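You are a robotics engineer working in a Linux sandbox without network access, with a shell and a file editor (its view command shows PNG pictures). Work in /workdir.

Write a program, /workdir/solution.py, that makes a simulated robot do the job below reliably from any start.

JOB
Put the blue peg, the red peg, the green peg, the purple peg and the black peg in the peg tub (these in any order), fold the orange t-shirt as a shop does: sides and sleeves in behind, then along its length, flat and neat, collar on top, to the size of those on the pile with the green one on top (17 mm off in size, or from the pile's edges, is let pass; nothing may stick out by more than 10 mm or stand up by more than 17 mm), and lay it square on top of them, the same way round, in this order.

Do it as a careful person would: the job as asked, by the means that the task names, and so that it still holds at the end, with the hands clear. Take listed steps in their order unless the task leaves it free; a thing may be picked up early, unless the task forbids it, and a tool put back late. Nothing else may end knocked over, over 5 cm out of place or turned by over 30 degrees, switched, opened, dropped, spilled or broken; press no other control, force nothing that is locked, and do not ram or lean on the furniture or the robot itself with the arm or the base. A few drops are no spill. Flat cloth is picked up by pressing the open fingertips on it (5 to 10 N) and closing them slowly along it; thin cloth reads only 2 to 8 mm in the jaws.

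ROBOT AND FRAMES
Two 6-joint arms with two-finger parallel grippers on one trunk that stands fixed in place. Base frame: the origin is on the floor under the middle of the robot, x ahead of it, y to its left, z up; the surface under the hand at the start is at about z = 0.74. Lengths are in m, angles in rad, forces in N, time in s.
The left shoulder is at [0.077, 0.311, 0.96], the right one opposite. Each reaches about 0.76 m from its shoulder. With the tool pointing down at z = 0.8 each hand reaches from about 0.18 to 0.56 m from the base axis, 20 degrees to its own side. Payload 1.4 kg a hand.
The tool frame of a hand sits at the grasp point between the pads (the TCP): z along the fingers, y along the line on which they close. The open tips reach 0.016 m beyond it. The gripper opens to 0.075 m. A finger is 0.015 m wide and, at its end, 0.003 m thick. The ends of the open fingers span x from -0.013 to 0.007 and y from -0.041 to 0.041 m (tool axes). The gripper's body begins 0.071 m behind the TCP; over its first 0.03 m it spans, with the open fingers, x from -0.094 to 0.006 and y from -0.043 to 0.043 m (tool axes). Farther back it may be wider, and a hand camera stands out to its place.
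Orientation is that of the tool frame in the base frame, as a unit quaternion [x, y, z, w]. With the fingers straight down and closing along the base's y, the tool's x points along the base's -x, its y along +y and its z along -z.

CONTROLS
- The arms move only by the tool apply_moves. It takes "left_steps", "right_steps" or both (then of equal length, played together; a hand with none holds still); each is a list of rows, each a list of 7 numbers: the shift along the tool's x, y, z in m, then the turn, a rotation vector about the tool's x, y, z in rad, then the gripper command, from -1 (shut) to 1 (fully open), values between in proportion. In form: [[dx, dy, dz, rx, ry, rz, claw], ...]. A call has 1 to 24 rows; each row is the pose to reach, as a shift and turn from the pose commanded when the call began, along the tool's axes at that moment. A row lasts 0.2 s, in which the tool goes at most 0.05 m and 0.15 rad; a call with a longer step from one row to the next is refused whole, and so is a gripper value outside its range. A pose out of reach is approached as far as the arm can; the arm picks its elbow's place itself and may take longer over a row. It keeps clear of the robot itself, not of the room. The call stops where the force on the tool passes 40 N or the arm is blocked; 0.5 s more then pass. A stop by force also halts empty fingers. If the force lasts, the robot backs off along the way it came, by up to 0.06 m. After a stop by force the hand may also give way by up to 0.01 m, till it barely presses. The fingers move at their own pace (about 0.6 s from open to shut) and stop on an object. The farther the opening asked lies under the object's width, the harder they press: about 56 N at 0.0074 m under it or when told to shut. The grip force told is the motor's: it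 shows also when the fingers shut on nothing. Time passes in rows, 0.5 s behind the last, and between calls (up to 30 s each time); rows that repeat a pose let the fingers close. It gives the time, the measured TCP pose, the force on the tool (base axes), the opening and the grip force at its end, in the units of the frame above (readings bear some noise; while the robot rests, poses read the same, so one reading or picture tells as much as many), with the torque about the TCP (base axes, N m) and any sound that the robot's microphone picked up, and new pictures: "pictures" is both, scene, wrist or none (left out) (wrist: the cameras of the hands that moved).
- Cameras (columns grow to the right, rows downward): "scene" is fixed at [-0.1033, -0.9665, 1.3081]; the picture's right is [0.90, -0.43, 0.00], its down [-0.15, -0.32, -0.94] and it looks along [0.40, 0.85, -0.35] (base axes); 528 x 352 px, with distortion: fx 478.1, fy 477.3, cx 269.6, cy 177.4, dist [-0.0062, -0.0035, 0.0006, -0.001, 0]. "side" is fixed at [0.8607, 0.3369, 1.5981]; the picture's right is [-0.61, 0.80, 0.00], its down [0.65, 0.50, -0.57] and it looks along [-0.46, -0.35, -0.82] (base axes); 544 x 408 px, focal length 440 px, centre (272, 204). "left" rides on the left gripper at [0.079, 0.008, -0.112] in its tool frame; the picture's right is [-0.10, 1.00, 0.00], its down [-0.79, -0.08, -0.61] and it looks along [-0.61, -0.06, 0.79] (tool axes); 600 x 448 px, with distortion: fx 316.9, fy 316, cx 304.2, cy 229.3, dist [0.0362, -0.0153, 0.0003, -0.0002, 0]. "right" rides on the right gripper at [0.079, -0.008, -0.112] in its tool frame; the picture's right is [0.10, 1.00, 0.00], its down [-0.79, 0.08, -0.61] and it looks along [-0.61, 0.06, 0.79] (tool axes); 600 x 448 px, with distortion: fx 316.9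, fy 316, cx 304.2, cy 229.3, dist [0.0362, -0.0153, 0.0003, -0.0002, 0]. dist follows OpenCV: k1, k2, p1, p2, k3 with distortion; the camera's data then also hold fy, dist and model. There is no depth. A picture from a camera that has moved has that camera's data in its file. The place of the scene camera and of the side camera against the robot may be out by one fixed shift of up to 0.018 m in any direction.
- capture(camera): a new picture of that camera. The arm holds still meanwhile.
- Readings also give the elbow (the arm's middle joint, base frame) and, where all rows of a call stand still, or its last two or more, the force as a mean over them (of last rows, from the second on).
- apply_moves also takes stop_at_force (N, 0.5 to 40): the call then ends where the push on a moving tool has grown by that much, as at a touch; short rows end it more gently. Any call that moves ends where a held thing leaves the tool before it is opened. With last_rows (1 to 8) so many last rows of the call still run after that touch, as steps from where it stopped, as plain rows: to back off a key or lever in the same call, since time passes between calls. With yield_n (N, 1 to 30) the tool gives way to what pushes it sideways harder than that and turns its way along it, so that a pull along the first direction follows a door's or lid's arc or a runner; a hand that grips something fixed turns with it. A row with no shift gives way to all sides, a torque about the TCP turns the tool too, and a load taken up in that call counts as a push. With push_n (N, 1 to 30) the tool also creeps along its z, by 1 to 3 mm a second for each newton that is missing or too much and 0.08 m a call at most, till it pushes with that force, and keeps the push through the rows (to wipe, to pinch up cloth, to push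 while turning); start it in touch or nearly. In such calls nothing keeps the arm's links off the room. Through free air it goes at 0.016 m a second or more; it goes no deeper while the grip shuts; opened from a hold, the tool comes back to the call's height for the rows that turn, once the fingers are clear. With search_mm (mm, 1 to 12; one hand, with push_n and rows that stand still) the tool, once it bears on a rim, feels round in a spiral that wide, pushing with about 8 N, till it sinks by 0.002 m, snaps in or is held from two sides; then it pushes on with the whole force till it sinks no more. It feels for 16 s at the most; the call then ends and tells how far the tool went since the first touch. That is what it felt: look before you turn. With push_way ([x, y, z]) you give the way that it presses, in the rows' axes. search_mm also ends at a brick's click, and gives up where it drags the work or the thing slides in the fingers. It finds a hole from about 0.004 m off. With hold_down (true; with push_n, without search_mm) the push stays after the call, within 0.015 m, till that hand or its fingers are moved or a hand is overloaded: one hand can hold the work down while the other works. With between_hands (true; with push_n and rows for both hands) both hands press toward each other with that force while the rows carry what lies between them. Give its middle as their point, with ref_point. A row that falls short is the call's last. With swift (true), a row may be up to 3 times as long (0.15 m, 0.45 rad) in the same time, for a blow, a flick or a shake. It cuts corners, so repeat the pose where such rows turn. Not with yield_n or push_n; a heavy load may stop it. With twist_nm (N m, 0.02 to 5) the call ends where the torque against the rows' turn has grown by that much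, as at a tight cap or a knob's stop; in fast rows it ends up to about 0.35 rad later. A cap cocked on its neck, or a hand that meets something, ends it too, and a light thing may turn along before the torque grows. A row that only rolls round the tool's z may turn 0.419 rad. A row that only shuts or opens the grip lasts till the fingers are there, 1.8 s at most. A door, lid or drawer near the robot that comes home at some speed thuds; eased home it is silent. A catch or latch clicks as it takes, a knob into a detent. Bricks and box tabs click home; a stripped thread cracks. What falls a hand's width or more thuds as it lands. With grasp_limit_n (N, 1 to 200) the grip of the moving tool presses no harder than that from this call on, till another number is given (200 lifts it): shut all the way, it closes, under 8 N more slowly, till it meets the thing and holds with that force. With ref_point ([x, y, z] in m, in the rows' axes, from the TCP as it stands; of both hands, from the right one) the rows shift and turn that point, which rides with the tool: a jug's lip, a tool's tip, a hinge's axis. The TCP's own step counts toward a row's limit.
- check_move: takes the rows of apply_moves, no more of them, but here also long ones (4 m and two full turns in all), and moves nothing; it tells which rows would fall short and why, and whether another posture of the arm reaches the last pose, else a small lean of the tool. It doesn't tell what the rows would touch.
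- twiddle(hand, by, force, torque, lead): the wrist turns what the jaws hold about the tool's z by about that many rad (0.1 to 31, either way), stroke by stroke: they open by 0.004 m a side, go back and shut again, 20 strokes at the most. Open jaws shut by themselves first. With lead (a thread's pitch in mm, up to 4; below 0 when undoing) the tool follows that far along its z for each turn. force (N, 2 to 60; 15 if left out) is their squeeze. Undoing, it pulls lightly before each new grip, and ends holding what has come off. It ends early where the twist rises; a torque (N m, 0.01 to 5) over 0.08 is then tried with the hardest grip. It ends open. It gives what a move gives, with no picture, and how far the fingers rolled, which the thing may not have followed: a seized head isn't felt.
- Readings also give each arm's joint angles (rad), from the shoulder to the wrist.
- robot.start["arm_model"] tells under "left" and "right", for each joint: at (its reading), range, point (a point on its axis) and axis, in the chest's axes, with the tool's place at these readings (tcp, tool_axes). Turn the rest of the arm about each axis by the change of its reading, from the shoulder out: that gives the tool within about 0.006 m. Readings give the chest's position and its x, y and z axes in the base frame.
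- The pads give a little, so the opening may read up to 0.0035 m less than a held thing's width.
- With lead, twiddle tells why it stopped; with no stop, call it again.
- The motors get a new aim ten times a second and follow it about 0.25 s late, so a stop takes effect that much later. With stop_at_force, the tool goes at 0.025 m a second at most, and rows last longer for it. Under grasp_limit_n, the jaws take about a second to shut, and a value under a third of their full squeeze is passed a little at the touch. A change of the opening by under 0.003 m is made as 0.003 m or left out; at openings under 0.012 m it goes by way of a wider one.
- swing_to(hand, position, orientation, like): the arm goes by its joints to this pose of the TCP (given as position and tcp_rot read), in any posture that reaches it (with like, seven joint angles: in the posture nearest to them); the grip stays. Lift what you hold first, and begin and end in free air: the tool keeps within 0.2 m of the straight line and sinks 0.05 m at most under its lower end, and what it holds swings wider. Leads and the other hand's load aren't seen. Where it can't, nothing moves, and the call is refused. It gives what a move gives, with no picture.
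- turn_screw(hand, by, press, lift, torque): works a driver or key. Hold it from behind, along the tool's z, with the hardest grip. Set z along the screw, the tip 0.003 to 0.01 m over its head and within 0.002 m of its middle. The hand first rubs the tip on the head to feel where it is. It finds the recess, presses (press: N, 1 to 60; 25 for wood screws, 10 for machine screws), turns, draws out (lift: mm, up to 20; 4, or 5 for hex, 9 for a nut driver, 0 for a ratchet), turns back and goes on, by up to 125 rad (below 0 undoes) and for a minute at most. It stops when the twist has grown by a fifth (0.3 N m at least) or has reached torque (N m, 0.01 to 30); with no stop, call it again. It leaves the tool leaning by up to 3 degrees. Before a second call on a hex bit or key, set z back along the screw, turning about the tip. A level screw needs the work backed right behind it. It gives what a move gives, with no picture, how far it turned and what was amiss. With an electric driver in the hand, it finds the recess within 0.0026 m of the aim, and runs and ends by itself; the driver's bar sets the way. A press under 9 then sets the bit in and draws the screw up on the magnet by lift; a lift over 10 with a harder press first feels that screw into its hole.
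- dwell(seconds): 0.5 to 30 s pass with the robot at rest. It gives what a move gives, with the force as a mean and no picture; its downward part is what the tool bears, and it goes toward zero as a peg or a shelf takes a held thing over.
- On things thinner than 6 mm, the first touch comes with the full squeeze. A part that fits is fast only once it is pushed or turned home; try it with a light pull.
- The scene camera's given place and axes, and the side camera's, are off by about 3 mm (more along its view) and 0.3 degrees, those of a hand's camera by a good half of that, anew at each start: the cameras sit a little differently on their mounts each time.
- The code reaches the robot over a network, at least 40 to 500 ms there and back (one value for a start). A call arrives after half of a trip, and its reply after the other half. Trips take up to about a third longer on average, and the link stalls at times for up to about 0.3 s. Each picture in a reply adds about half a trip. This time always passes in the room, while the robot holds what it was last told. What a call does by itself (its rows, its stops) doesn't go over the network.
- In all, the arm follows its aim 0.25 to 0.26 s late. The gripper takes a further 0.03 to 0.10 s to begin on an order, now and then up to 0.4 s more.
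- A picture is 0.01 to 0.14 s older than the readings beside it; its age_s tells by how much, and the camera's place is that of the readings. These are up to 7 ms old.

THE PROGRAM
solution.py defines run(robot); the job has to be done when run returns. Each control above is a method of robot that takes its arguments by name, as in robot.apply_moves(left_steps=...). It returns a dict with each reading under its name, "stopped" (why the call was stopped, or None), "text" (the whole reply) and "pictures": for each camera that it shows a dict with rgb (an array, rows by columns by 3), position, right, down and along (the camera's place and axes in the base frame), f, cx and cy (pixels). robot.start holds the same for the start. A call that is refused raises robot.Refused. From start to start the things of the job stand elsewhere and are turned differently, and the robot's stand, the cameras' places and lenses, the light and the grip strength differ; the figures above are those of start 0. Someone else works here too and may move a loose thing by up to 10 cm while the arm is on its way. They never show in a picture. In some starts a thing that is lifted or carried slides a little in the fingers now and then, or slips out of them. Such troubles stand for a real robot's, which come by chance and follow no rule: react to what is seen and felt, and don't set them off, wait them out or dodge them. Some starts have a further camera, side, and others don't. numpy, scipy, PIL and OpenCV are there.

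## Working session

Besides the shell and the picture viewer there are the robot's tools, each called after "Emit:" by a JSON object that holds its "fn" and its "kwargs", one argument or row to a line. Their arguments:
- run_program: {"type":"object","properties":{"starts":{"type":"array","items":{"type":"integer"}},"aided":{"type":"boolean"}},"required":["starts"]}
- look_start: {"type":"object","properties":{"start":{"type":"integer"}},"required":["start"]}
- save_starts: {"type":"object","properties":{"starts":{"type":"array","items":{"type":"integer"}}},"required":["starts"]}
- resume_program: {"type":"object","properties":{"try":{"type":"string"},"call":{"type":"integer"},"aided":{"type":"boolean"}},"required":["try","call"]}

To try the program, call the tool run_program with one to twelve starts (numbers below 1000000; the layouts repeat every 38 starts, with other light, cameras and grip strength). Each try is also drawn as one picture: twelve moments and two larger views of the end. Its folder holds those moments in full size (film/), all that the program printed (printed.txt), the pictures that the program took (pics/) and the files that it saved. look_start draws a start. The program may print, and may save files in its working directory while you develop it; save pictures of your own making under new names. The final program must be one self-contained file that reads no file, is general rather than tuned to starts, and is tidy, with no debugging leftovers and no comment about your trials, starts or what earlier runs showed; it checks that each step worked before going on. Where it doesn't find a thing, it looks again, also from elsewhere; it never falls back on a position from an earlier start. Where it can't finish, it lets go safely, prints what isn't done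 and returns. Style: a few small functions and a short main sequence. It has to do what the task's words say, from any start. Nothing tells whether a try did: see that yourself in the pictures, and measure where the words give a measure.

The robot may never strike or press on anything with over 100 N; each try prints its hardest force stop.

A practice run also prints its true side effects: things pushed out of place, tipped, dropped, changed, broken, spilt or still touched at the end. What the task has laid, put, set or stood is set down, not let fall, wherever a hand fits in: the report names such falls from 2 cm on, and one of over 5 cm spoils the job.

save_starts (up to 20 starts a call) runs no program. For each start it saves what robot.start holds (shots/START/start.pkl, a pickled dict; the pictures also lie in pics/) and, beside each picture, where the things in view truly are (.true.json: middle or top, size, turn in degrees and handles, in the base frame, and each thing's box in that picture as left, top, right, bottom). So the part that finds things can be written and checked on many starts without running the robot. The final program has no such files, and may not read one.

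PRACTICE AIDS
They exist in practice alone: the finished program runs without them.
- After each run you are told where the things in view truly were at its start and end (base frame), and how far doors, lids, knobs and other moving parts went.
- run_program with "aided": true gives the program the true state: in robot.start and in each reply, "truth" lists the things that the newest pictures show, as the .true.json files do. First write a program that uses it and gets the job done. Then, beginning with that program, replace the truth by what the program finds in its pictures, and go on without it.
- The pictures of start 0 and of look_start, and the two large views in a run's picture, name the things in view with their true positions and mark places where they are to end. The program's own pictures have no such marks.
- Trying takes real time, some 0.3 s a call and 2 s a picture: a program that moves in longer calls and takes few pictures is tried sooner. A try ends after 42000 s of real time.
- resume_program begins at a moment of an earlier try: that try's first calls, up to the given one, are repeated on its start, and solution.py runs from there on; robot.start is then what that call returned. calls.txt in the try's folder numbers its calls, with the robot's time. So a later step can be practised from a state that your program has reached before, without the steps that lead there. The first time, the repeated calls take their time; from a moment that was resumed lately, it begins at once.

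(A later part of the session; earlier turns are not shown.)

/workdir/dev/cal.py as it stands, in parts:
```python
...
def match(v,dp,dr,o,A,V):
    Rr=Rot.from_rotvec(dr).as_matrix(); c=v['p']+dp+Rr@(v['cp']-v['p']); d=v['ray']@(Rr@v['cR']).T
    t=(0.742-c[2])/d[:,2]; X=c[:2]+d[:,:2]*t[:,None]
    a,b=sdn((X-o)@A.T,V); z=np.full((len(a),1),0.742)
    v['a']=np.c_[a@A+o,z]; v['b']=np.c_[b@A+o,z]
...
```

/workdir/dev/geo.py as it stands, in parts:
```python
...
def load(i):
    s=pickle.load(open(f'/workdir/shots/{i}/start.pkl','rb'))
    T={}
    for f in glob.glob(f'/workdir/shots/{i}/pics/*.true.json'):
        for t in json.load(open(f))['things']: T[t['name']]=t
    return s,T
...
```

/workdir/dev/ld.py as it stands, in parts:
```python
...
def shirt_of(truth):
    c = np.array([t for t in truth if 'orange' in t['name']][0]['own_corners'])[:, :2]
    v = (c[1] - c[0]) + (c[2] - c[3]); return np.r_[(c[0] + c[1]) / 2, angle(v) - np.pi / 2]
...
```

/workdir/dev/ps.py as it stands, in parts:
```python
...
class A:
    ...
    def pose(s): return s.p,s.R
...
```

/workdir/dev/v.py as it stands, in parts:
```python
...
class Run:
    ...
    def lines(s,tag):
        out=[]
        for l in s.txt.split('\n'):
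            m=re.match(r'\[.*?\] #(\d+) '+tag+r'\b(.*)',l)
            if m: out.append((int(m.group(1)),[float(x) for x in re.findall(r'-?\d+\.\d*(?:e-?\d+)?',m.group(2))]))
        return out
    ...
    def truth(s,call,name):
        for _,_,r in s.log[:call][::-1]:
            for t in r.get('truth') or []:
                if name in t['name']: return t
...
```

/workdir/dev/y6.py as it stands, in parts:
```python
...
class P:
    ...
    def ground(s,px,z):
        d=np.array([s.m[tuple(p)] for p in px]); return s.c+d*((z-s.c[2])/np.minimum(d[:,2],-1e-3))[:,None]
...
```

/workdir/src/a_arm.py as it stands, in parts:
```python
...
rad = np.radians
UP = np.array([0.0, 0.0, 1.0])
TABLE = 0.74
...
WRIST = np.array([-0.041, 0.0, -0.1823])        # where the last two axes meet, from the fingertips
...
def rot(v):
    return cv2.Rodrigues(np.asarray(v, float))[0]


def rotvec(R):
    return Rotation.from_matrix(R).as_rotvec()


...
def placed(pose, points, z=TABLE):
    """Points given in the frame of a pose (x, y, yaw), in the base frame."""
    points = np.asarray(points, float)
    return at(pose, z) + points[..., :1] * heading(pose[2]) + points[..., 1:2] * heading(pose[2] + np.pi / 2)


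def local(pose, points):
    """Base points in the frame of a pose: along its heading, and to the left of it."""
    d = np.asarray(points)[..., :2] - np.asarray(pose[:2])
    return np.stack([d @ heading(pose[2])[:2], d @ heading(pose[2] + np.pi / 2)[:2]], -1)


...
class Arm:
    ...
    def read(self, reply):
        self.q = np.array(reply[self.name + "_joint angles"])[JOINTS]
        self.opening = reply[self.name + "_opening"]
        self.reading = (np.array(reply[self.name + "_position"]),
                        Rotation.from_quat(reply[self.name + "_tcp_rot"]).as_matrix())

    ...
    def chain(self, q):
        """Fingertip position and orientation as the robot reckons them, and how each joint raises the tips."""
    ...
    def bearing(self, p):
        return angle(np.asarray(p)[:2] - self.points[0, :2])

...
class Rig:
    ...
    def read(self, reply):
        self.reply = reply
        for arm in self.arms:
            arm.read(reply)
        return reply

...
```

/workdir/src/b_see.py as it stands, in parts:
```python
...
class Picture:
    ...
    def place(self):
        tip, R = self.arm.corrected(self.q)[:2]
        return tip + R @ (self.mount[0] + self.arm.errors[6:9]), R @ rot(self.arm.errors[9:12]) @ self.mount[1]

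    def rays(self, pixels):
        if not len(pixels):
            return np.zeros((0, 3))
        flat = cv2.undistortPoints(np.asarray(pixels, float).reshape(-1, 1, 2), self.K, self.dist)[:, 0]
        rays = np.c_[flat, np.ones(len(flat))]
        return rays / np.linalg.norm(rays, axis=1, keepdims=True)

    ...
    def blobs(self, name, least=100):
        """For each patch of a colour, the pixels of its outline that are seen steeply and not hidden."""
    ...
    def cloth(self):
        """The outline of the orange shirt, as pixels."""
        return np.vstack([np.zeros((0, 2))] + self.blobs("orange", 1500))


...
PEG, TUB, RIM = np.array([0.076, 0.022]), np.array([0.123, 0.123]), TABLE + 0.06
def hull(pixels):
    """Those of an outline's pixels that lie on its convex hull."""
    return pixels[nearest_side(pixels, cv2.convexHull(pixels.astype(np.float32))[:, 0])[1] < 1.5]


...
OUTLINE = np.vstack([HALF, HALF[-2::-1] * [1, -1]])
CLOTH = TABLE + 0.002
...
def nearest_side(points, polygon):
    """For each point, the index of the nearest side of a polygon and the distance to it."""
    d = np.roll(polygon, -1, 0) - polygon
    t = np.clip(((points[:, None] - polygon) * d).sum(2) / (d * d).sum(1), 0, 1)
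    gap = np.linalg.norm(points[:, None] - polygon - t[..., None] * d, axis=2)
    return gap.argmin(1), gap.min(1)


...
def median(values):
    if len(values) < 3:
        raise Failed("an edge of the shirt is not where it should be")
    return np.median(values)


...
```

View /workdir/dev/a.png

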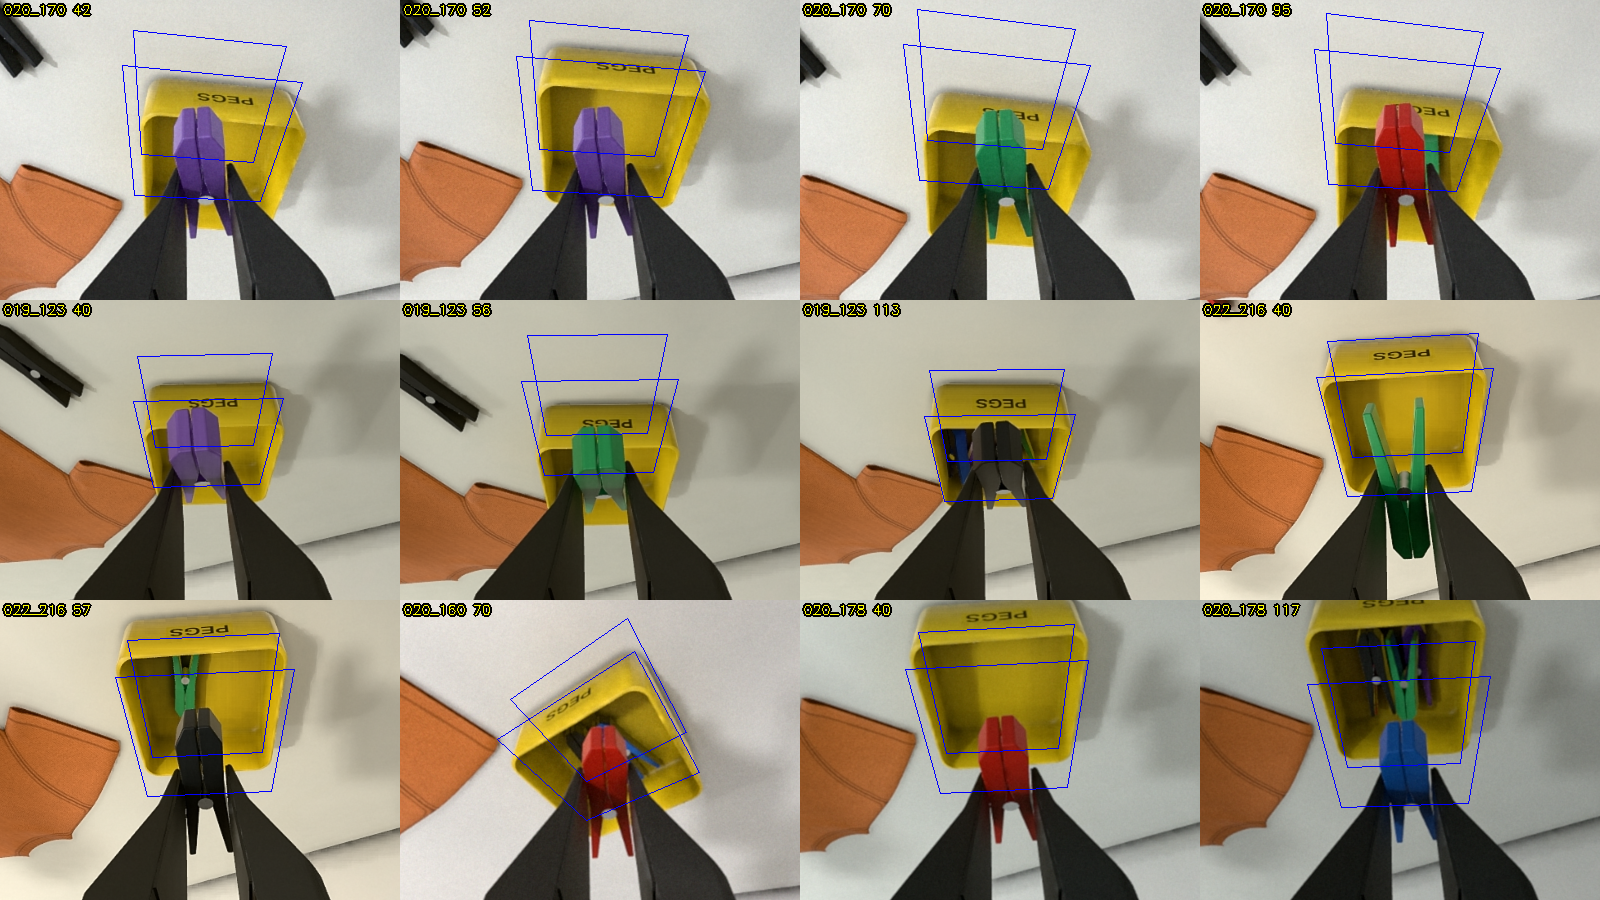

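```bash
cd /workdir; cat > dev/y8.py <<'E'
# camera rotation error against posture, from the true tub
exec(open('/workdir/dev/v.py').read())
R=[]
for d in sorted(sum((glob.glob('/workdir/runs/'+g) for g in sys.argv[1].split(',')),[])):
    r=Run(d.split('/')[-1]); close={int(m.group(1)) for m in re.finditer(r'#(\d+) tub \[',r.txt)}
    for pic in r.pics:
        if pic.call not in close: continue
        patches=[b for b in pic.blobs("yellow",300) if np.ptp(pic.ground(b,RIM),axis=0).max()>0.04]
        if not patches: continue
        t=r.truth(pic.call,'tub'); T=np.r_[t.get('top',t.get('centre'))[:2],rad(t['yaw'])]; c,C=pic.place(); rays=pic.rays(hull(np.vstack(patches))[::2])
        def f(w):
            dd=rays@(C@rot([w[0],w[1],0])).T; Ls=np.array([c+dd*((z-c[2])/dd[:,2])[:,None] for z in np.linspace(TABLE+0.004,RIM,7)])
            return (np.abs(local(T,Ls))-TUB/2).max(2).min(0)
        s=least_squares(f,[0,0]); s=least_squares(f,s.x,loss='cauchy',f_scale=0.002)
        name,kw,x=r.log[pic.call-2]
        R.append([*np.degrees(pic.q),*np.degrees(s.x),np.median(np.abs(s.fun))*1e3,*x['left_contact_force'],*x['left_wrist_torque'],len(R)]); 
        if abs(np.degrees(s.x[0]))>2.5: print(r.name,pic.call,np.round(R[-1],1))
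R=np.array(R); pickle.dump(R,open('/tmp/tubq.pkl','wb'))
for lo in range(30,130,8):
    S=R[(R[:,2]>=lo)&(R[:,2]<lo+8)]
    if len(S): print(lo,len(S),S[:,3].mean().round(),S[:,6:8].mean(0).round(1),S[:,6:8].std(0).round(1))
E
python3 dev/y8.py '019*,020*,022*'
```

```text
019_123 40 [23.3 51.3 40.4 62.  86.7  3.1  4.  -0.8  0.9 -7.7  3.1 -2.6  0.  -0.1  0.  20. ]
019_123 56 [22.8 55.  32.7 65.6 86.6  2.5 10.1 -1.1  0.4 -8.6  3.1 -2.3  0.  -0.1  0.1 21. ]
019_123 72 [23.1 50.6 42.4 61.6 86.7  3.   3.  -0.8  0.9 -7.5  2.9 -3.  -0.  -0.   0.1 22. ]
019_123 87 [23.4 53.3 36.8 64.  86.9  3.2  6.4 -1.   0.6 -7.2  3.6 -3.4 -0.  -0.1  0.  23. ]
020_160 70 [ 8.7 56.7 34.2 74.  88.3  1.5  4.  -1.   0.5 -6.7 -0.3 -3.   0.  -0.1  0.  72. ]
020_160 123 [ 8.6 56.9 33.2 73.9 89.1  2.5  4.1 -0.8  0.5 -6.4  0.3 -1.2 -0.  -0.1  0.1 74. ]
020_170 42 [20.7 53.5 39.1 70.2 89.  -0.8  6.7 -1.7  1.1 -9.4  2.7 -2.1  0.  -0.1  0.1 85. ]
020_170 52 [20.5 55.4 36.2 70.2 88.3 -2.2  3.5 -2.   1.5  3.7 -1.6 -0.4 -0.  -0.  -0.  86. ]
020_170 70 [19.8 55.  35.3 70.8 89.2 -0.7 11.5 -1.5  0.8 -8.6  3.  -2.8 -0.  -0.   0.1 87. ]
020_170 95 [20.4 54.8 35.9 70.6 89.  -0.3 10.5 -1.7  1.  -8.4  2.5 -2.7 -0.1 -0.   0.1 88. ]
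020_170 118 [20.3 53.7 37.4 69.7 89.5  0.3 10.1 -1.1  0.6 -7.9  3.4 -1.8 -0.1 -0.1  0.1 89. ]
020_170 142 [20.6 55.8 34.  71.4 88.6 -0.9 10.2 -1.7  0.6 -7.2  3.3 -2.1 -0.  -0.  -0.  90. ]
020_178 40 [ 22.3  52.8  42.5  79.1  88.   -1.6  -3.6  -0.2   1.8  -5.6   2.9  -0.8  -0.   -0.    0.1 101. ]
020_178 56 [ 22.6  52.5  42.7  79.3  87.9  -1.8  -3.3  -0.4   1.7  -6.3   1.9  -1.9   0.   -0.1   0.  102. ]
020_178 71 [ 22.2  52.5  43.1  79.1  87.7  -1.9  -3.4  -0.4   1.5  -4.3   2.1  -2.1   0.   -0.1   0.  103. ]
020_178 117 [ 22.3  55.6  37.3  82.   87.7  -2.3  -7.3   1.    2.3  -4.9   3.4  -1.8   0.   -0.1   0.  106. ]
022_216 57 [ 22.5  51.1  45.   78.7  87.7  -1.5  -2.9   0.6   2.1  -5.3   1.1   0.3   0.   -0.1   0.  153. ]
022_216 91 [ 22.4  51.8  43.6  78.8  88.3  -1.1  -2.9   1.    2.1  -5.2   2.5  -1.1   0.   -0.    0.  155. ]
022_378 55 [ 12.3  45.7  52.6  70.6  91.3   1.6  -2.6  -1.9   0.6  -7.3   1.4  -2.1  -0.1  -0.1   0.  180. ]
022_378 82 [ 12.3  45.3  53.1  69.9  91.9   2.   -2.6  -1.4   0.4  -5.8   1.1  -2.   -0.   -0.    0.  182. ]
022_378 96 [ 12.5  45.   53.9  70.   90.9   0.2  -2.7  -1.3   0.4  -7.6   1.9  -2.6  -0.   -0.1  -0.1 183. ]
30 25 74.0 [ 2.8 -0.2] [4.4 1. ]
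38 51 73.0 [ 0.4 -0. ] [1.7 0.5]
46 55 69.0 [ 0.2 -0. ] [1.1 0.8]
54 52 65.0 [0.2 0.3] [0.3 0.6]
```

```bash
cd /workdir; cat > dev/y9.py <<'E'
exec(open('/workdir/dev/v.py').read())
from collections import defaultdict
S=defaultdict(list)
for d in sorted(sum((glob.glob('/workdir/runs/'+g) for g in sys.argv[1].split(',')),[])):
    r=Run(d.split('/')[-1]); tags={}; phase='peg'
    def el(c,h): return np.degrees([x for _,_,x in r.log[:c] if 'left_opening' in x][-1][h+'_joint angles'][3])
    f=[c for c,_ in r.lines('found (?:right|left)')]
    print(r.name,'cal R',[int(np.degrees(p.q[2])) for p in r.pics if p.call<=f[0]],'L',[int(np.degrees(p.q[2])) for p in r.pics if f[0]<p.call<=f[1]],re.findall(r'found \w+ (\[.*?\]) err ([\d.]+)',r.txt)[1][1],end=' | ')
    for l in r.txt.split('\n'):
        m=re.match(r'\[.*?\] #(\d+) (\w+) ?(\w*)',l)
        if 'saved' in l: phase=l.split('saved ')[1].split()[0]
        if not m: continue
        c,t,t2=int(m.group(1)),m.group(2),m.group(3)
        if t=='pile' and phase=='peg': phase='sides'
        if t in('blue','red','green','purple','black'): t='peglook'
        for h in (['left'] if phase=='peg' else ['left','right'] if t in('touch','shut','carried','down') and phase in('strip','near') else [t2] if t2 in('left','right') else ['right']):
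            S[phase,t,h].append(el(c,h))
        if t=='down' and phase=='near': last=el(c,'left')
    print(round(last))
for k,v in S.items(): print(k,len(v),np.percentile(v,[0,10,50,90]).round())
E
python3 dev/y9.py '020*,022*'
```

```text
020_158 cal R [88, 84, 109, 43, 38, 106] L [52, 49, 53, 52, 52] 0.3241 | 72
020_159 cal R [88, 84, 127, 48, 42, 68] L [49, 63, 49, 44, 61] 0.4948 | 80
020_160 cal R [88, 84, 123, 54, 42, 66] L [60, 57, 40, 52, 59] 0.3449 | 82
020_166 cal R [88, 85, 123, 48, 52, 81] L [54, 48, 39, 54, 61] 0.4704 | 70
020_167 cal R [88, 83, 141, 51, 40, 68] L [69, 69, 44, 60, 74] 0.4164 | 79
020_170 cal R [88, 84, 100, 35, 49, 77] L [38, 40, 43, 32, 52] 0.6424 | 84
020_171 cal R [88, 84, 77, 33, 50, 72] L [43, 39, 39, 49, 55] 0.4808 | 90
020_172 cal R [88, 84, 119, 50, 36, 72] L [60, 57, 51, 44, 53] 0.2974 | 77
020_178 cal R [88, 84, 110, 33, 41, 95] L [54, 56, 57, 35, 55] 0.5116 | 39
020_181 cal R [88, 84, 117, 41, 35, 69] L [49, 46, 54, 45, 46] 0.5791 | 72
020_183 cal R [88, 84, 99, 43, 50, 79] L [39, 43, 42, 38, 50] 0.4218 | 77
020_184 cal R [88, 84, 128, 57, 44, 63] L [63, 59, 53, 61, 64] 0.4378 | 78
022_190 cal R [88, 84, 92, 56, 51, 67] L [49, 55, 47, 54, 50] 0.4585 | 78
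022_195 cal R [88, 84, 124, 52, 42, 70] L [62, 59, 59, 52, 61] 0.4416 | 83
022_199 cal R [88, 84, 75, 59, 53, 62] L [54, 52, 55, 43, 44] 0.3379 | 82
022_201 cal R [88, 84, 87, 61, 40, 75] L [47, 42, 44, 56, 55] 0.3684 | 85
022_204 cal R [88, 84, 124, 50, 46, 78] L [54, 47, 60, 53, 61] 0.4873 | 83
022_209 cal R [88, 85, 75, 55, 48, 69] L [41, 62, 38, 49, 54] 0.4856 | 76
022_216 cal R [88, 84, 107, 56, 48, 99] L [54, 57, 56, 55, 49] 0.4151 | 61
022_218 cal R [88, 84, 89, 55, 53, 85] L [49, 59, 49, 42, 51] 0.4013 | 70
022_222 cal R [88, 84, 128, 59, 45, 62] L [62, 58, 53, 60, 65] 0.4884 | 78
022_224 cal R [88, 84, 108, 53, 56, 44] L [56, 55, 47, 50, 58] 0.3371 | 81
022_227 cal R [88, 84, 117, 55, 56, 75] L [56, 45, 55, 49, 47] 0.4075 | 79
022_378 cal R [88, 85, 121, 49, 40, 70] L [52, 64, 56, 48, 62] 0.4034 | 79
('peg', 'found', 'left') 48 [ 45.  51.  88. 103.]
('peg', 'peglook', 'left') 133 [39. 49. 69. 98.]
('peg', 'grip', 'left') 127 [ 50.  94. 120. 143.]
('peg', 'tub', 'left') 124 [33. 39. 48. 57.]
('peg', 'down', 'left') 124 [36. 41. 51. 65.]
('sides', 'pile', 'right') 24 [34. 43. 57. 73.]
('sides', 'shirt', 'right') 101 [53. 58. 70. 82.]
('sides', 'slide', 'right') 48 [ 55.  60.  86. 127.]
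('sides', 'touch', 'right') 121 [ 33.  40.  68. 128.]
('sides', 'dragged', 'right') 18 [ 37.  44.  52. 102.]
('sides', 'corner', 'right') 103 [ 28.  36.  96. 128.]
('sides', 'shut', 'right') 103 [ 39.  46. 103. 131.]
('sides', 'laid', 'right') 94 [ 31.  40.  78. 138.]
('sides', 'right', 'right') 24 [55. 59. 68. 80.]
('strip', 'slide', 'right') 23 [56. 57. 72. 81.]
('strip', 'touch', 'left') 77 [ 78.  79.  94. 105.]
('strip', 'touch', 'right') 77 [ 40.  54. 146. 153.]
('strip', 'dragged', 'right') 19 [34. 41. 54. 68.]
('strip', 'shirt', 'right') 29 [63. 69. 74. 83.]
('strip', 'strip', 'right') 29 [63. 69. 74. 83.]
('strip', 'grip', 'right') 29 [131. 137. 145. 149.]
('strip', 'grip', 'left') 29 [ 85.  87.  96. 100.]
('strip', 'shut', 'left') 58 [74. 76. 88. 93.]
('strip', 'shut', 'right') 58 [133. 137. 146. 151.]
('strip', 'deeper', 'right') 23 [135. 137. 145. 150.]
('strip', 'carried', 'left') 184 [31. 41. 52. 92.]
('strip', 'carried', 'right') 184 [ 58.  68. 101. 150.]
('strip', 'base', 'right') 23 [78. 82. 92. 97.]
('strip', 'packet', 'right') 25 [65. 73. 80. 85.]
('packet', 'touch', 'right') 49 [ 39.  45.  86. 110.]
('packet', 'dragged', 'right') 49 [ 78.  87.  99. 110.]
('packet', 'packet', 'right') 27 [64. 65. 70. 79.]
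('packet', 'pile', 'right') 47 [32. 49. 85. 90.]
('packet', 'probe', 'left') 23 [53. 69. 81. 85.]
('packet', 'probe', 'right') 23 [129. 133. 145. 152.]
('near', 'packet', 'right') 48 [67. 71. 84. 90.]
('near', 'grip', 'right') 23 [65. 70. 91. 97.]
('near', 'grip', 'left') 23 [59. 70. 85. 90.]
('near', 'touch', 'left') 46 [66. 73. 91. 94.]
('near', 'touch', 'right') 46 [ 72.  76.  96. 103.]
('near', 'shut', 'left') 46 [73. 80. 96. 99.]
('near', 'shut', 'right') 46 [ 79.  84. 101. 108.]
('near', 'deeper', 'right') 23 [ 79.  84. 101. 108.]
('near', 'carried', 'left') 230 [33. 43. 74. 81.]
('near', 'carried', 'right') 230 [ 52.  68.  86. 150.]
('near', 'far', 'right') 23 [74. 74. 82. 88.]
('near', 'down', 'left') 46 [39. 70. 78. 84.]
('near', 'down', 'right') 46 [135. 138. 150. 157.]
('near', 'LAID', 'right') 23 [83. 85. 89. 92.]
('laid', 'side', 'right') 34 [ 85.  88.  96. 105.]
('laid', 'touch', 'right') 81 [ 50.  64.  96. 123.]
('laid', 'dragged', 'right') 27 [ 95.  97. 105. 109.]
('laid', 'packet', 'right') 150 [40. 54. 77. 87.]
('laid', 'SQUARED', 'right') 11 [71. 85. 90. 92.]
('laid', 'home', 'right') 132 [40. 54. 78. 94.]
('laid', 'push', 'right') 111 [40. 59. 82. 95.]
('laid', 'leg', 'right') 491 [ 41.  70. 102. 128.]
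('laid', 'pushed', 'right') 111 [ 41.  56. 106. 138.]
('strip', 'RETRY', 'right') 6 [136. 140. 148. 153.]
('laid', 'NOT', 'right') 6 [46. 51. 76. 84.]
('peg', 'ASTRAY', 'left') 2 [42. 42. 43. 43.]
('sides', 'RETRY', 'right') 10 [ 23.  25. 106. 107.]
('laid', 'ASTRAY', 'right') 1 [160. 160. 160. 160.]
('sides', 'NOT', 'right') 1 [71. 71. 71. 71.]
```

```bash
cd /workdir; cat > dev/y10.py <<'E'
# per-picture pose error (rotation about the fingertips + small shift) from the true open shirt
exec(open('/workdir/dev/v.py').read())
out=[]
for d in sorted(sum((glob.glob('/workdir/runs/'+g) for g in sys.argv[1].split(',')),[])):
    r=Run(d.split('/')[-1]); T=shirt_of(r.st['truth']) if any('orange' in t['name'] for t in r.st['truth']) else shirt_of(r.pics[0].truth); end=r.lines('slide')[0][0]; Cn=placed(T,OUTLINE,CLOTH)
    for pic in r.pics:
        if pic.call>end or len(pic.cloth)<500: continue
        px=pic.cloth[::5]; a=pic.arm; tip,R0,_=a.chain(pic.q); c0,C0=pic.place(); W=rot(a.bearing(tip+R0@WRIST)*UP); rays=pic.rays(px)
        def cam(x):
            E=rot(W@x[:3]); return tip+W@x[3:]+E@R0@pic.mount[0],E@R0@pic.mount[1]
        x=np.r_[W.T@rotvec(C0@(R0@pic.mount[1]).T),0,0,0]; c,C=c0,C0
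        for sc in (20,8,3,1.5):
            dd=rays@C.T; P=local(T,c+dd*((CLOTH-c[2])/dd[:,2])[:,None]); sides,gap=nearest_side(P,OUTLINE); k=gap<0.07
            def f(x,raw=False):
                c,C=cam(x); n=np.cross(Cn-c,np.roll(Cn,-1,0)-c); e=317*((n/np.linalg.norm(n,axis=1,keepdims=True))[sides[k]]*(rays[k]@C.T)).sum(1)
                return e if raw else np.r_[0.3*e/(1+(e/sc)**2)**0.3,x[3:]/0.008,x[:3]/0.2]
            s=least_squares(f,x,x_scale=0.01,max_nfev=8); x=s.x; c,C=cam(x)
        sd=np.sqrt(np.linalg.inv(s.jac.T@s.jac).diagonal())
        F=[y for _,_,y in r.log[:pic.call] if 'left_opening' in y][-1][a.name+'_contact_force']
        out.append((r.name,a.name,pic.call,pic.q,x,sd,np.median(np.abs(f(x,True))),W.T@F))
pickle.dump(out,open('/tmp/y10.pkl','wb'))
E
python3 dev/y10.py '020*,022*'; python3 - <<'E'
import pickle,numpy as np
np.set_printoptions(suppress=True,linewidth=200,precision=1)
D=pickle.load(open('/tmp/y10.pkl','rb'))
for n in ('020_170','020_178','022_216'):
  for h in('left','right'):
    print(n,h)
    for d in sorted([d for d in D if d[0]==n and d[1]==h and d[5][1]<0.012],key=lambda d:d[3][2]):
        print('  ',d[2],np.degrees(d[3]).round().astype(int),'rot',np.degrees(d[4][:3]),'sh',d[4][3:]*1e3,'sd',np.degrees(d[5][1]).round(1),(d[5][3]*1e3).round(1),'res %.1f'%d[6],'F',d[7])
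E
```

```text
020_170 left
   23 [28 54 32 76 66 45] rot [1.9 6.3 2.2] sh [-6.1  8.8 -9. ] sd 0.6 3.1 res 0.3 F [8.5 0.4 0.9]
   17 [ 62  38  39  82 108 -26] rot [1.6 5.3 2.5] sh [-9.9 12.  -4.9] sd 0.5 2.0 res 0.3 F [-6.8 -1.3 -3.2]
   21 [36 54 43 59 92 -4] rot [0.9 5.7 3. ] sh [-9.5 14.7 -9.7] sd 0.5 3.2 res 0.2 F [9.9 1.5 0.3]
020_170 right
   161 [  5  37  59  83 110 -67] rot [-1.   2.7  0.2] sh [-0.5  0.3  2.6] sd 0.5 2.9 res 0.2 F [ 7.  -0.5  2.7]
   159 [-3 36 59 82 65 70] rot [-1.2  1.7  0.7] sh [-1.1 -3.2 -0.3] sd 0.6 3.2 res 0.1 F [-0.6 -0.   0.8]
   6 [-15  17  84  80  67  52] rot [-1.   2.   0.9] sh [-4.2 -1.6 -0.4] sd 0.6 3.0 res 0.3 F [0.  0.2 1.5]
   164 [-27   5 112  74  71  50] rot [-1.   1.9  1.7] sh [-3.   0.8 -1.7] sd 0.7 3.2 res 0.2 F [3.4 0.6 0.1]
020_178 left
   23 [34 54 35 80 66 51] rot [ 1.9 -6.  -0.3] sh [ -4.7 -17.3  -2.8] sd 0.6 2.8 res 0.3 F [-2.7 -0.7 -3. ]
   17 [ 67  28  55  77 105 -21] rot [ 0.9 -6.  -0. ] sh [ 10.2 -26.8  13.5] sd 0.6 2.3 res 0.4 F [-5.8  0.6 -4.3]
   83 [41 57 55 80 71 36] rot [ 1.3 -5.9 -1.1] sh [  0.8 -14.8  -6.4] sd 0.5 1.6 res 0.2 F [0.5 0.6 1.1]
   21 [40 47 57 56 90  0] rot [ 1.8 -6.1  0.3] sh [  4.3 -21.    5.9] sd 0.4 2.3 res 0.2 F [5.9 0.3 0.9]
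020_178 right
   133 [-5 23 79 80 67 70] rot [0.3 1.4 2.6] sh [-2.3  1.  -2. ] sd 0.6 3.3 res 0.2 F [5.3 0.4 1.3]
   6 [-15  17  85  79  68  52] rot [-0.1  1.6  2.7] sh [-5.3  4.  -1.3] sd 0.5 2.9 res 0.3 F [ 0.2 -0.5  1.1]
022_216 left
   17 [ 67  28  54  77 105 -21] rot [ 1.1 -6.3 -0.1] sh [  9.3 -26.8  14.6] sd 0.6 2.3 res 0.5 F [-6.2 -0.5 -4.8]
   23 [33 42 56 68 65 50] rot [ 1.9 -6.4 -0.2] sh [  0.2 -15.1   3.5] sd 0.6 2.9 res 0.3 F [ 7.3 -0.2  1.2]
   21 [40 48 56 56 90  0] rot [ 1.7 -6.2  0.2] sh [  3.6 -18.2   8. ] sd 0.4 2.3 res 0.2 F [7.3 0.4 1.3]
022_216 right
   135 [  2  28  72  83 110 -68] rot [0.  3.4 2.1] sh [3.  3.2 3.7] sd 0.6 3.3 res 0.2 F [-0.4 -0.6  2.5]
   133 [-5 23 81 78 68 71] rot [-0.3  1.9  2.3] sh [-0.4  1.7  0. ] sd 0.6 3.2 res 0.1 F [ 5.5 -1.3  2.2]
   6 [-15  17  85  79  67  52] rot [-0.4  1.5  2.5] sh [-3.1  5.7  1.3] sd 0.5 3.0 res 0.3 F [0.5 0.9 2.4]
```

```bash
cd /workdir; python3 - <<'E'
exec(open('/workdir/dev/v.py').read())
r=Run('020_start170'); m0=[p for p in r.pics if p.arm.name=='left'][0].mount
for p in r.pics:
    if p.arm.name=='left' and p.call<100:
        name,kw,x=[l for l in r.log[:p.call] if 'left_opening' in l[2]][-1]
        print(p.call,'mount',((p.mount[0]-m0[0])*1e3).round(1),np.degrees(rotvec(m0[1].T@p.mount[1])).round(1),np.degrees(p.q).round(),x['left_opening'],x['left_contact_force'],x['left_wrist_torque'],x['t'])
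print(r.log[68][2]['text']); print(r.log[69][2]['text']); print(json.load(open(r.pic(70,'left').file[:-4]+'.json')))
print(r.arms['left'].errors)
E
```

```text
17 mount [0. 0. 0.] [-0.  0. -0.] [ 62.  38.  39.  82. 108. -26.] 0.075 [-4.3, 5.4, -3.2] [-0.05, -0.05, 0.07] 33.2
19 mount [ 0.2 -1.7  1.4] [-0.1  0.2 -0.7] [60. 61. 41. 74. 91. -1.] 0.075 [-3.8, 6.9, -2.2] [0.12, -0.01, -0.05] 35.2
21 mount [0.1 0.1 1.5] [-0.4  0.3 -0.3] [36. 54. 43. 59. 92. -4.] 0.075 [8.9, -4.6, 0.3] [-0.08, 0.12, 0.05] 37.4
23 mount [0.9 0.7 0.6] [ 0.3  0.5 -0.6] [28. 54. 32. 76. 66. 45.] 0.075 [7.7, -3.7, 0.9] [-0.01, -0.17, -0.03] 41.0
26 mount [-1.   0.3  0.4] [-0.2  0.2  0.2] [ 77.  51.  53.  69. 113. -50.] 0.075 [1.0, -8.1, -0.2] [0.05, 0.0, 0.01] 47.6
29 mount [ 0.  -0.2 -0.4] [-0.  -0.1  0. ] [ 41.  39.  47.  81. 112. -48.] 0.075 [-4.6, 4.6, -3.4] [-0.05, -0.04, 0.01] 57.6
31 mount [-0.4 -2.   1.4] [-0.1  0.2 -0.5] [ 59.  15.  81.  83. 106. -31.] 0.075 [1.8, -3.8, 2.8] [0.1, -0.05, -0.11] 59.3
36 mount [0.  0.3 0.9] [-0.2  0.2 -0.3] [18. 64. 42. 77. 81. 17.] 0.075 [2.6, -1.2, 0.1] [-0.01, -0.04, -0.02] 66.4
42 mount [ 0.4  0.2 -0.4] [ 0.1 -0.  -0.1] [21. 54. 39. 70. 89. -1.] 0.0207 [-9.4, 2.7, -2.1] [0.02, -0.08, 0.06] 77.4
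44 mount [-0.2  0.3  0.1] [-0.1 -0.   0.2] [ 37.  42.  44.  81. 112. -51.] 0.0207 [5.7, -4.1, 2.1] [-0.11, -0.01, 0.02] 81.0
52 mount [ 1.6 -0.6 -0.4] [ 0.4  0.6 -0.6] [21. 55. 36. 70. 88. -2.] 0.0207 [3.7, -1.6, -0.4] [-0.03, -0.02, -0.05] 92.5
60 mount [-0.5 -0.5  0.7] [-0.4  0.2 -0.3] [45. 56. 55. 73. 83. 11.] 0.075 [3.2, -2.2, 1.0] [0.03, 0.07, -0.08] 104.8
62 mount [-0.4  0.3  1.3] [-0.2  0.2 -0.2] [45. 60. 49. 79. 83. 12.] 0.075 [-6.4, 6.0, -0.7] [0.04, -0.02, -0.06] 106.2
70 mount [ 1.1  1.  -0.3] [ 0.2  0.  -0.3] [20. 55. 35. 71. 89. -1.] 0.0207 [-8.6, 3.0, -2.8] [-0.04, -0.01, 0.09] 118.7
72 mount [-0.2 -0.3  0.8] [-0.2  0.  -0.1] [ 37.  43.  42.  81. 113. -52.] 0.0207 [3.7, -2.8, 1.7] [-0.08, -0.02, 0.05] 122.4
78 mount [-1.2  0.1  2. ] [-0.6  0.1 -0.4] [31. 50. 71. 73. 79. 23.] 0.0747 [1.4, -0.1, 0.8] [0.03, 0.02, -0.08] 134.2
86 mount [0.1 0.  0.3] [ 0.1 -0.2 -0. ] [ 58.  15.  81.  81. 106. -30.] 0.075 [-2.0, 4.9, -2.9] [-0.1, 0.0, 0.05] 146.7
88 mount [-0.7  0.3  2.1] [-0.4  0.1 -0.3] [30. 48. 74. 72. 80. 23.] 0.075 [-0.1, -0.1, 1.6] [0.05, 0.06, -0.06] 150.6
95 mount [ 1.4  1.  -0. ] [ 0.4 -0.1  0. ] [20. 55. 36. 71. 89. -0.] 0.0207 [-8.4, 2.5, -2.7] [-0.06, -0.02, 0.09] 162.5
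97 mount [0.  0.3 0.1] [-0.  -0.1  0.2] [ 37.  43.  42.  81. 112. -52.] 0.0207 [6.0, -4.7, 2.6] [-0.1, -0.01, 0.04] 166.1
99 mount [-0.5 -1.7  0.9] [-0.2  0.3 -0.5] [ 59.  16.  81.  82. 106. -30.] 0.0207 [2.5, -3.8, 1.7] [0.06, -0.01, -0.07] 168.1
t: 118.7
left_position: [0.5465, 0.1231, 0.9288]
left_tcp_rot: [0.176, 0.971, -0.034, 0.161]
left_contact_force: [-8.6, 3.0, -2.8]
left_wrist_torque: [-0.04, -0.01, 0.09]
left_opening: 0.0207
left_gripper_force: 49.4
left_joint angles: [0.346, 0.96, 0.0, 0.616, 1.236, 1.557, -0.012]
left_elbow: [0.282, 0.2199, 1.111]
right_position: [0.271, -0.4235, 1.0134]
right_tcp_rot: [-0.003, 0.997, 0.005, 0.072]
right_contact_force: [1.4, -0.1, 0.5]
right_wrist_torque: [-0.06, 0.02, -0.06]
right_opening: 0.075
right_gripper_force: 0.0
right_joint angles: [-0.496, -0.063, 0.0, 1.737, 1.346, 1.494, -0.497]
right_elbow: [0.0629, -0.3021, 1.2228]
left joints allow a turn about the tool's z of: [2.094, -2.094]
chest position: [0.0001, 0.0, 0.9599]
chest axes: [[1.0, 0.0, 0.0], [0.0, 1.0, 0.0], [0.0, 0.0, 1.0]]
taken
{'position': [0.4441, 0.1716, 1.0094], 'right': [0.4398, 0.8978, 0.021], 'down': [0.4927, -0.2608, 0.8303], 'along': [0.7509, -0.3548, -0.557], 'f': 316.9, 'cx': 304.2, 'cy': 229.3, 'fy': 316.0, 'dist': [0.0362, -0.0153, 0.0003, -0.0002, 0], 'model': 'radial', 'age_s': 0.036}
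[ 0.0004  0.0068  0.0404  0.0599  0.024   0.0331  0.0001  0.0005 -0.0002 -0.0025 -0.0047 -0.0008 -0.      0.      0.0023]
```

```bash
cd /workdir; cat > dev/y11.py <<'E'
# held peg's true place in the reckoned hand frame, at the lift and at the tub
exec(open('/workdir/dev/v.py').read())
A=[]
for d in sorted(sum((glob.glob('/workdir/runs/'+g) for g in sys.argv[1].split(',')),[])):
    r=Run(d.split('/')[-1]); end=r.lines('pile')[0][0]; a=r.arms['left']; G=[c for c,v in r.lines('grip') if c<end]
    def rel(c):
        x=[y for _,_,y in r.log[:c] if 'left_opening' in y][-1]; a.read(x); p,R=a.pose()
        P=[np.array(t['centre']) for t in x.get('truth') or [] if ' peg' in t['name'] and 'tub' not in t['name']]
        if not P: return None
        return min(P,key=lambda k:np.linalg.norm(k-p)),p,R,np.degrees(a.q[2])
    for c,v in r.lines('down'):
        if c>end: continue
        g=max(k for k in G if k<c); s,e=rel(g),rel(c); t=rel(max(int(m.group(1)) for m in re.finditer(r'#(\d+) tub \[',r.txt) if int(m.group(1))<c))
        if s is None or e is None or t is None: continue
        row=[]
        for k in (t,e):
            err=k[0]-(k[1]+k[2]@(s[2].T@(s[0]-s[1]))); W=rot(a.bearing(k[1])*UP); row+=[k[3],*(W.T@err*1e3)]
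        A.append(row)
        if r.name in('020_170','019_123','022_216','020_178','022_218'): print(r.name,c,np.round(row))
A=np.array(A)
for o in (0,4):
  for lo in range(30,80,8):
    S=A[(A[:,o]>=lo)&(A[:,o]<lo+8)]
    if len(S): print(lo,len(S),S[:,o+1:o+4].mean(0).round(1),S[:,o+1:o+4].std(0).round(1))
E
python3 dev/y11.py '019*,020*,022*'
```

```text
019_123 47 [ 40. -15.  -7. -11.  32. -15.  -5.   2.]
019_123 63 [ 33. -24.  -3. -26.  32. -11.  -5.   5.]
019_123 77 [ 42. -13.  -6.  -6.  30. -18.  -6.   2.]
019_123 94 [ 37. -20.  -6. -17.  41.  -7.  -8.   5.]
019_123 118 [43. -3. -4. -5. 37. -3. -4.  5.]
020_170 49 [ 39. -24.  -3. -14.  45. -10.  -0.   3.]
020_170 57 [ 36. -17.  -3.  -4.  42. -12.  -1.   2.]
020_170 75 [ 35. -34.   5. -23.  42. -12.   4.   6.]
020_170 104 [ 36. -30.   2. -20.  44. -11.   5.   6.]
020_170 125 [ 37. -29.   1. -23.  40. -11.  -2.   3.]
020_170 149 [ 34. -33.  -1. -23.  37. -16.  -2.   3.]
020_178 45 [43. 16. -5. 20. 49. -3. -6.  2.]
020_178 62 [43. 11. -6. 18. 49. -5. -5.  0.]
020_178 78 [43. 14. -8. 19. 49. -5. -7. -0.]
020_178 98 [42. 13. -6. 17. 37. -7. -6.  2.]
020_178 103 [42. -3. -6. -0. 43. -5. -8.  3.]
020_178 123 [37. 15. -3. 25. 47. -6. -6. -0.]
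022_216 47 [43.  4. -6.  9. 52. -2. -4.  4.]
022_216 64 [45. 11. -5. 18. 66. -1. -5.  4.]
022_216 81 [47.  4. -7. 14. 51. -7. -6.  2.]
022_216 100 [44. 12. -4. 17. 50. -2. -5.  2.]
022_216 123 [45.  5. -2. 17. 48. -9. -4.  2.]
022_218 45 [57.  3. -3.  1. 52.  3.  1.  2.]
022_218 60 [56. -3. -0.  4. 43. -1. -1.  4.]
022_218 74 [57. -2. -2.  2. 46. -1.  2.  3.]
022_218 89 [56. -4. -3.  1. 48. -1. -2.  1.]
022_218 96 [58. -4. -3. -0. 50. -2. -0.  2.]
022_218 104 [55. -4. -3.  1. 48. -4.  2.  2.]
022_218 125 [55. -2.  2.  2. 55. -3.  8.  2.]
30 25 [-9.6 -0.7 -4.8] [11.9  2.6 11.6]
38 51 [-2.  -2.1  2.3] [7.2 3.2 7.2]
46 55 [-3.  -1.4  1.7] [3.4 3.6 2.4]
54 52 [-2.2 -1.5  1. ] [2.5 3.  1.7]
30 11 [-8.3 -1.9  3.3] [5.7 3.5 1.4]
38 40 [-3.9 -0.4  3.1] [3.4 3.8 1.5]
46 66 [-2.5  0.1  2.4] [2.5 3.6 1.8]
54 30 [-2.5  0.3  1.8] [2.7 2.7 1.5]
62 17 [-0.2 -2.2 -0.2] [2.3 3.  4.2]
70 10 [-1.4 -2.2  0.5] [2.3 4.2 0.9]
78 6 [-1.8 -1.5  1.3] [2.5 2.2 1.5]
```

```bash
cd /workdir; cat > dev/y12.py <<'E'
# held packet's true top corners against the reckoned hands during the lay
exec(open('/workdir/dev/v.py').read())
for d in sorted(sum((glob.glob('/workdir/runs/'+g) for g in sys.argv[1].split(',')),[])):
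    r=Run(d.split('/')[-1])
    if not r.lines('LAID'): continue
    c=r.lines('LAID')[0][0]; ks=[k for k,v in r.lines('carried') if k<c][-8::2]; s=r.name+' pitch %4.1f'%np.degrees(r.arms['left'].errors[1:4].sum())
    for k in ks[:2]:
        x=[y for _,_,y in r.log[:k] if 'left_opening' in y][-1]; o=r.truth(k+2,'orange'); C=np.array(o['corners']+o['own_corners']); 
        P={}
        for h,a in r.arms.items(): a.read(x); P[h]=a.pose()[0]
        mid=(P['left']+P['right'])/2
        s+=' | el %3.0f dz %3.0f ctr %s top %3.0f neck %s'%(np.degrees(r.arms['left'].q[2]),(P['left']-P['right'])[2]*1e3,((np.array(o['centre'])-mid)*1e3).round(),(o['top_z']-mid[2])*1e3,((np.array(o['neck'])-mid)*1e3).round())
    print(s)
E
python3 dev/y12.py '020*,022*'
```

```text
020_158 pitch -0.1 | el  74 dz   5 ctr [-10.  10. -79.] top  27 neck [  -3.   21. -200.] | el  38 dz  10 ctr [-12.   5. -80.] top  31 neck [ -18.   15. -195.]
020_159 pitch -0.5 | el  82 dz  -4 ctr [-13.  -4. -81.] top  26 neck [  -1.   -8. -201.] | el  35 dz  -6 ctr [ -2.  -5. -79.] top  27 neck [  18.   -8. -194.]
020_160 pitch  3.3 | el  75 dz  -4 ctr [-11.  -0. -82.] top  24 neck [   2.   11. -205.] | el  38 dz   5 ctr [-11.  -1. -81.] top  23 neck [   5.    9. -198.]
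020_166 pitch  2.2 | el  76 dz   6 ctr [-12.   5. -75.] top  27 neck [  -4.   21. -198.] | el  40 dz  -5 ctr [ -9.  -2. -79.] top  23 neck [  16.  -11. -200.]
020_167 pitch -1.7 | el  84 dz  -8 ctr [-10.  -7. -81.] top  26 neck [  -5.  -19. -208.] | el  39 dz -10 ctr [  0.  -8. -84.] top  25 neck [  17.  -20. -203.]
020_170 pitch  6.1 | el  78 dz   7 ctr [-15.   2. -79.] top  21 neck [ -12.    4. -199.] | el  47 dz  14 ctr [ -9.   7. -77.] top  27 neck [  -1.   17. -194.]
020_171 pitch  3.2 | el  77 dz  -6 ctr [-17.   5. -71.] top  21 neck [ -17.   25. -202.] | el  44 dz -10 ctr [-13.   1. -70.] top  25 neck [   9.   12. -202.]
020_172 pitch  1.1 | el  76 dz   1 ctr [-10.  -1. -81.] top  22 neck [  -3.   -4. -200.] | el  35 dz   7 ctr [ -0.  -3. -78.] top  27 neck [  22.    0. -193.]
020_178 pitch -5.7 | el  70 dz  -1 ctr [-11.  -0. -72.] top  38 neck [  -9.  -17. -188.] | el  39 dz   3 ctr [ -3.   2. -72.] top  36 neck [  13.  -11. -185.]
020_181 pitch -2.9 | el  78 dz  11 ctr [-16.   8. -77.] top  29 neck [  -6.   26. -192.] | el  43 dz  11 ctr [ -6.  10. -72.] top  32 neck [  13.   24. -184.]
020_183 pitch  3.0 | el  77 dz  -6 ctr [-13.   3. -81.] top  27 neck [   0.   -6. -205.] | el  47 dz   2 ctr [ -6.  -1. -83.] top  24 neck [   9.  -10. -201.]
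020_184 pitch -0.9 | el  81 dz -12 ctr [ -5.  -8. -83.] top  27 neck [  10.  -16. -209.] | el  33 dz -13 ctr [  0.  -4. -84.] top  24 neck [   9.  -10. -200.]
022_190 pitch  1.4 | el  77 dz   1 ctr [ -7.   2. -82.] top  23 neck [   1.    3. -213.] | el  43 dz   6 ctr [ -3.   1. -83.] top  21 neck [  11.    4. -210.]
022_195 pitch  2.1 | el  79 dz  -1 ctr [-14.   2. -74.] top  29 neck [  -8.    5. -186.] | el  47 dz   2 ctr [ -6.   3. -74.] top  29 neck [  18.    3. -183.]
022_199 pitch  4.3 | el  71 dz   3 ctr [-13.   3. -69.] top  32 neck [ -11.    3. -193.] | el  45 dz   7 ctr [-13.   2. -70.] top  31 neck [  -2.   -1. -190.]
022_201 pitch  1.0 | el  68 dz  -3 ctr [ -4.  -4. -85.] top  21 neck [   7.  -14. -210.] | el  42 dz   3 ctr [ -1.  -4. -86.] top  17 neck [  -0.   -8. -206.]
022_204 pitch  2.1 | el  81 dz   8 ctr [ -6.  -1. -81.] top  24 neck [   9.   -2. -200.] | el  41 dz   6 ctr [  1.  -3. -81.] top  24 neck [  21.   -6. -197.]
022_209 pitch  3.2 | el  82 dz   9 ctr [-11.   8. -81.] top  22 neck [  -5.    2. -202.] | el  44 dz  15 ctr [-10.   5. -79.] top  24 neck [   5.    0. -197.]
022_216 pitch -6.2 | el  74 dz  -1 ctr [-20.  -0. -63.] top  32 neck [ -19.  -25. -169.] | el  46 dz  -3 ctr [-20.  -1. -64.] top  32 neck [  -1.  -31. -169.]
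022_218 pitch -1.2 | el  80 dz   2 ctr [ -7.   1. -83.] top  26 neck [   6.  -12. -209.] | el  51 dz   7 ctr [ -6.  -0. -83.] top  25 neck [   2.   -9. -205.]
022_222 pitch -1.0 | el  80 dz  -2 ctr [-13.   1. -74.] top  26 neck [ -20.   21. -195.] | el  44 dz   1 ctr [ -2.   3. -78.] top  24 neck [  -2.   19. -197.]
022_224 pitch  1.2 | el  71 dz   7 ctr [ -8.   4. -74.] top  30 neck [   3.    6. -191.] | el  46 dz   8 ctr [ -4.   1. -76.] top  28 neck [   4.   -1. -188.]
022_227 pitch -0.0 | el  79 dz  -4 ctr [-12.   8. -77.] top  26 neck [  -4.    7. -203.] | el  47 dz  -4 ctr [ -9.   5. -77.] top  29 neck [   5.    3. -201.]
```

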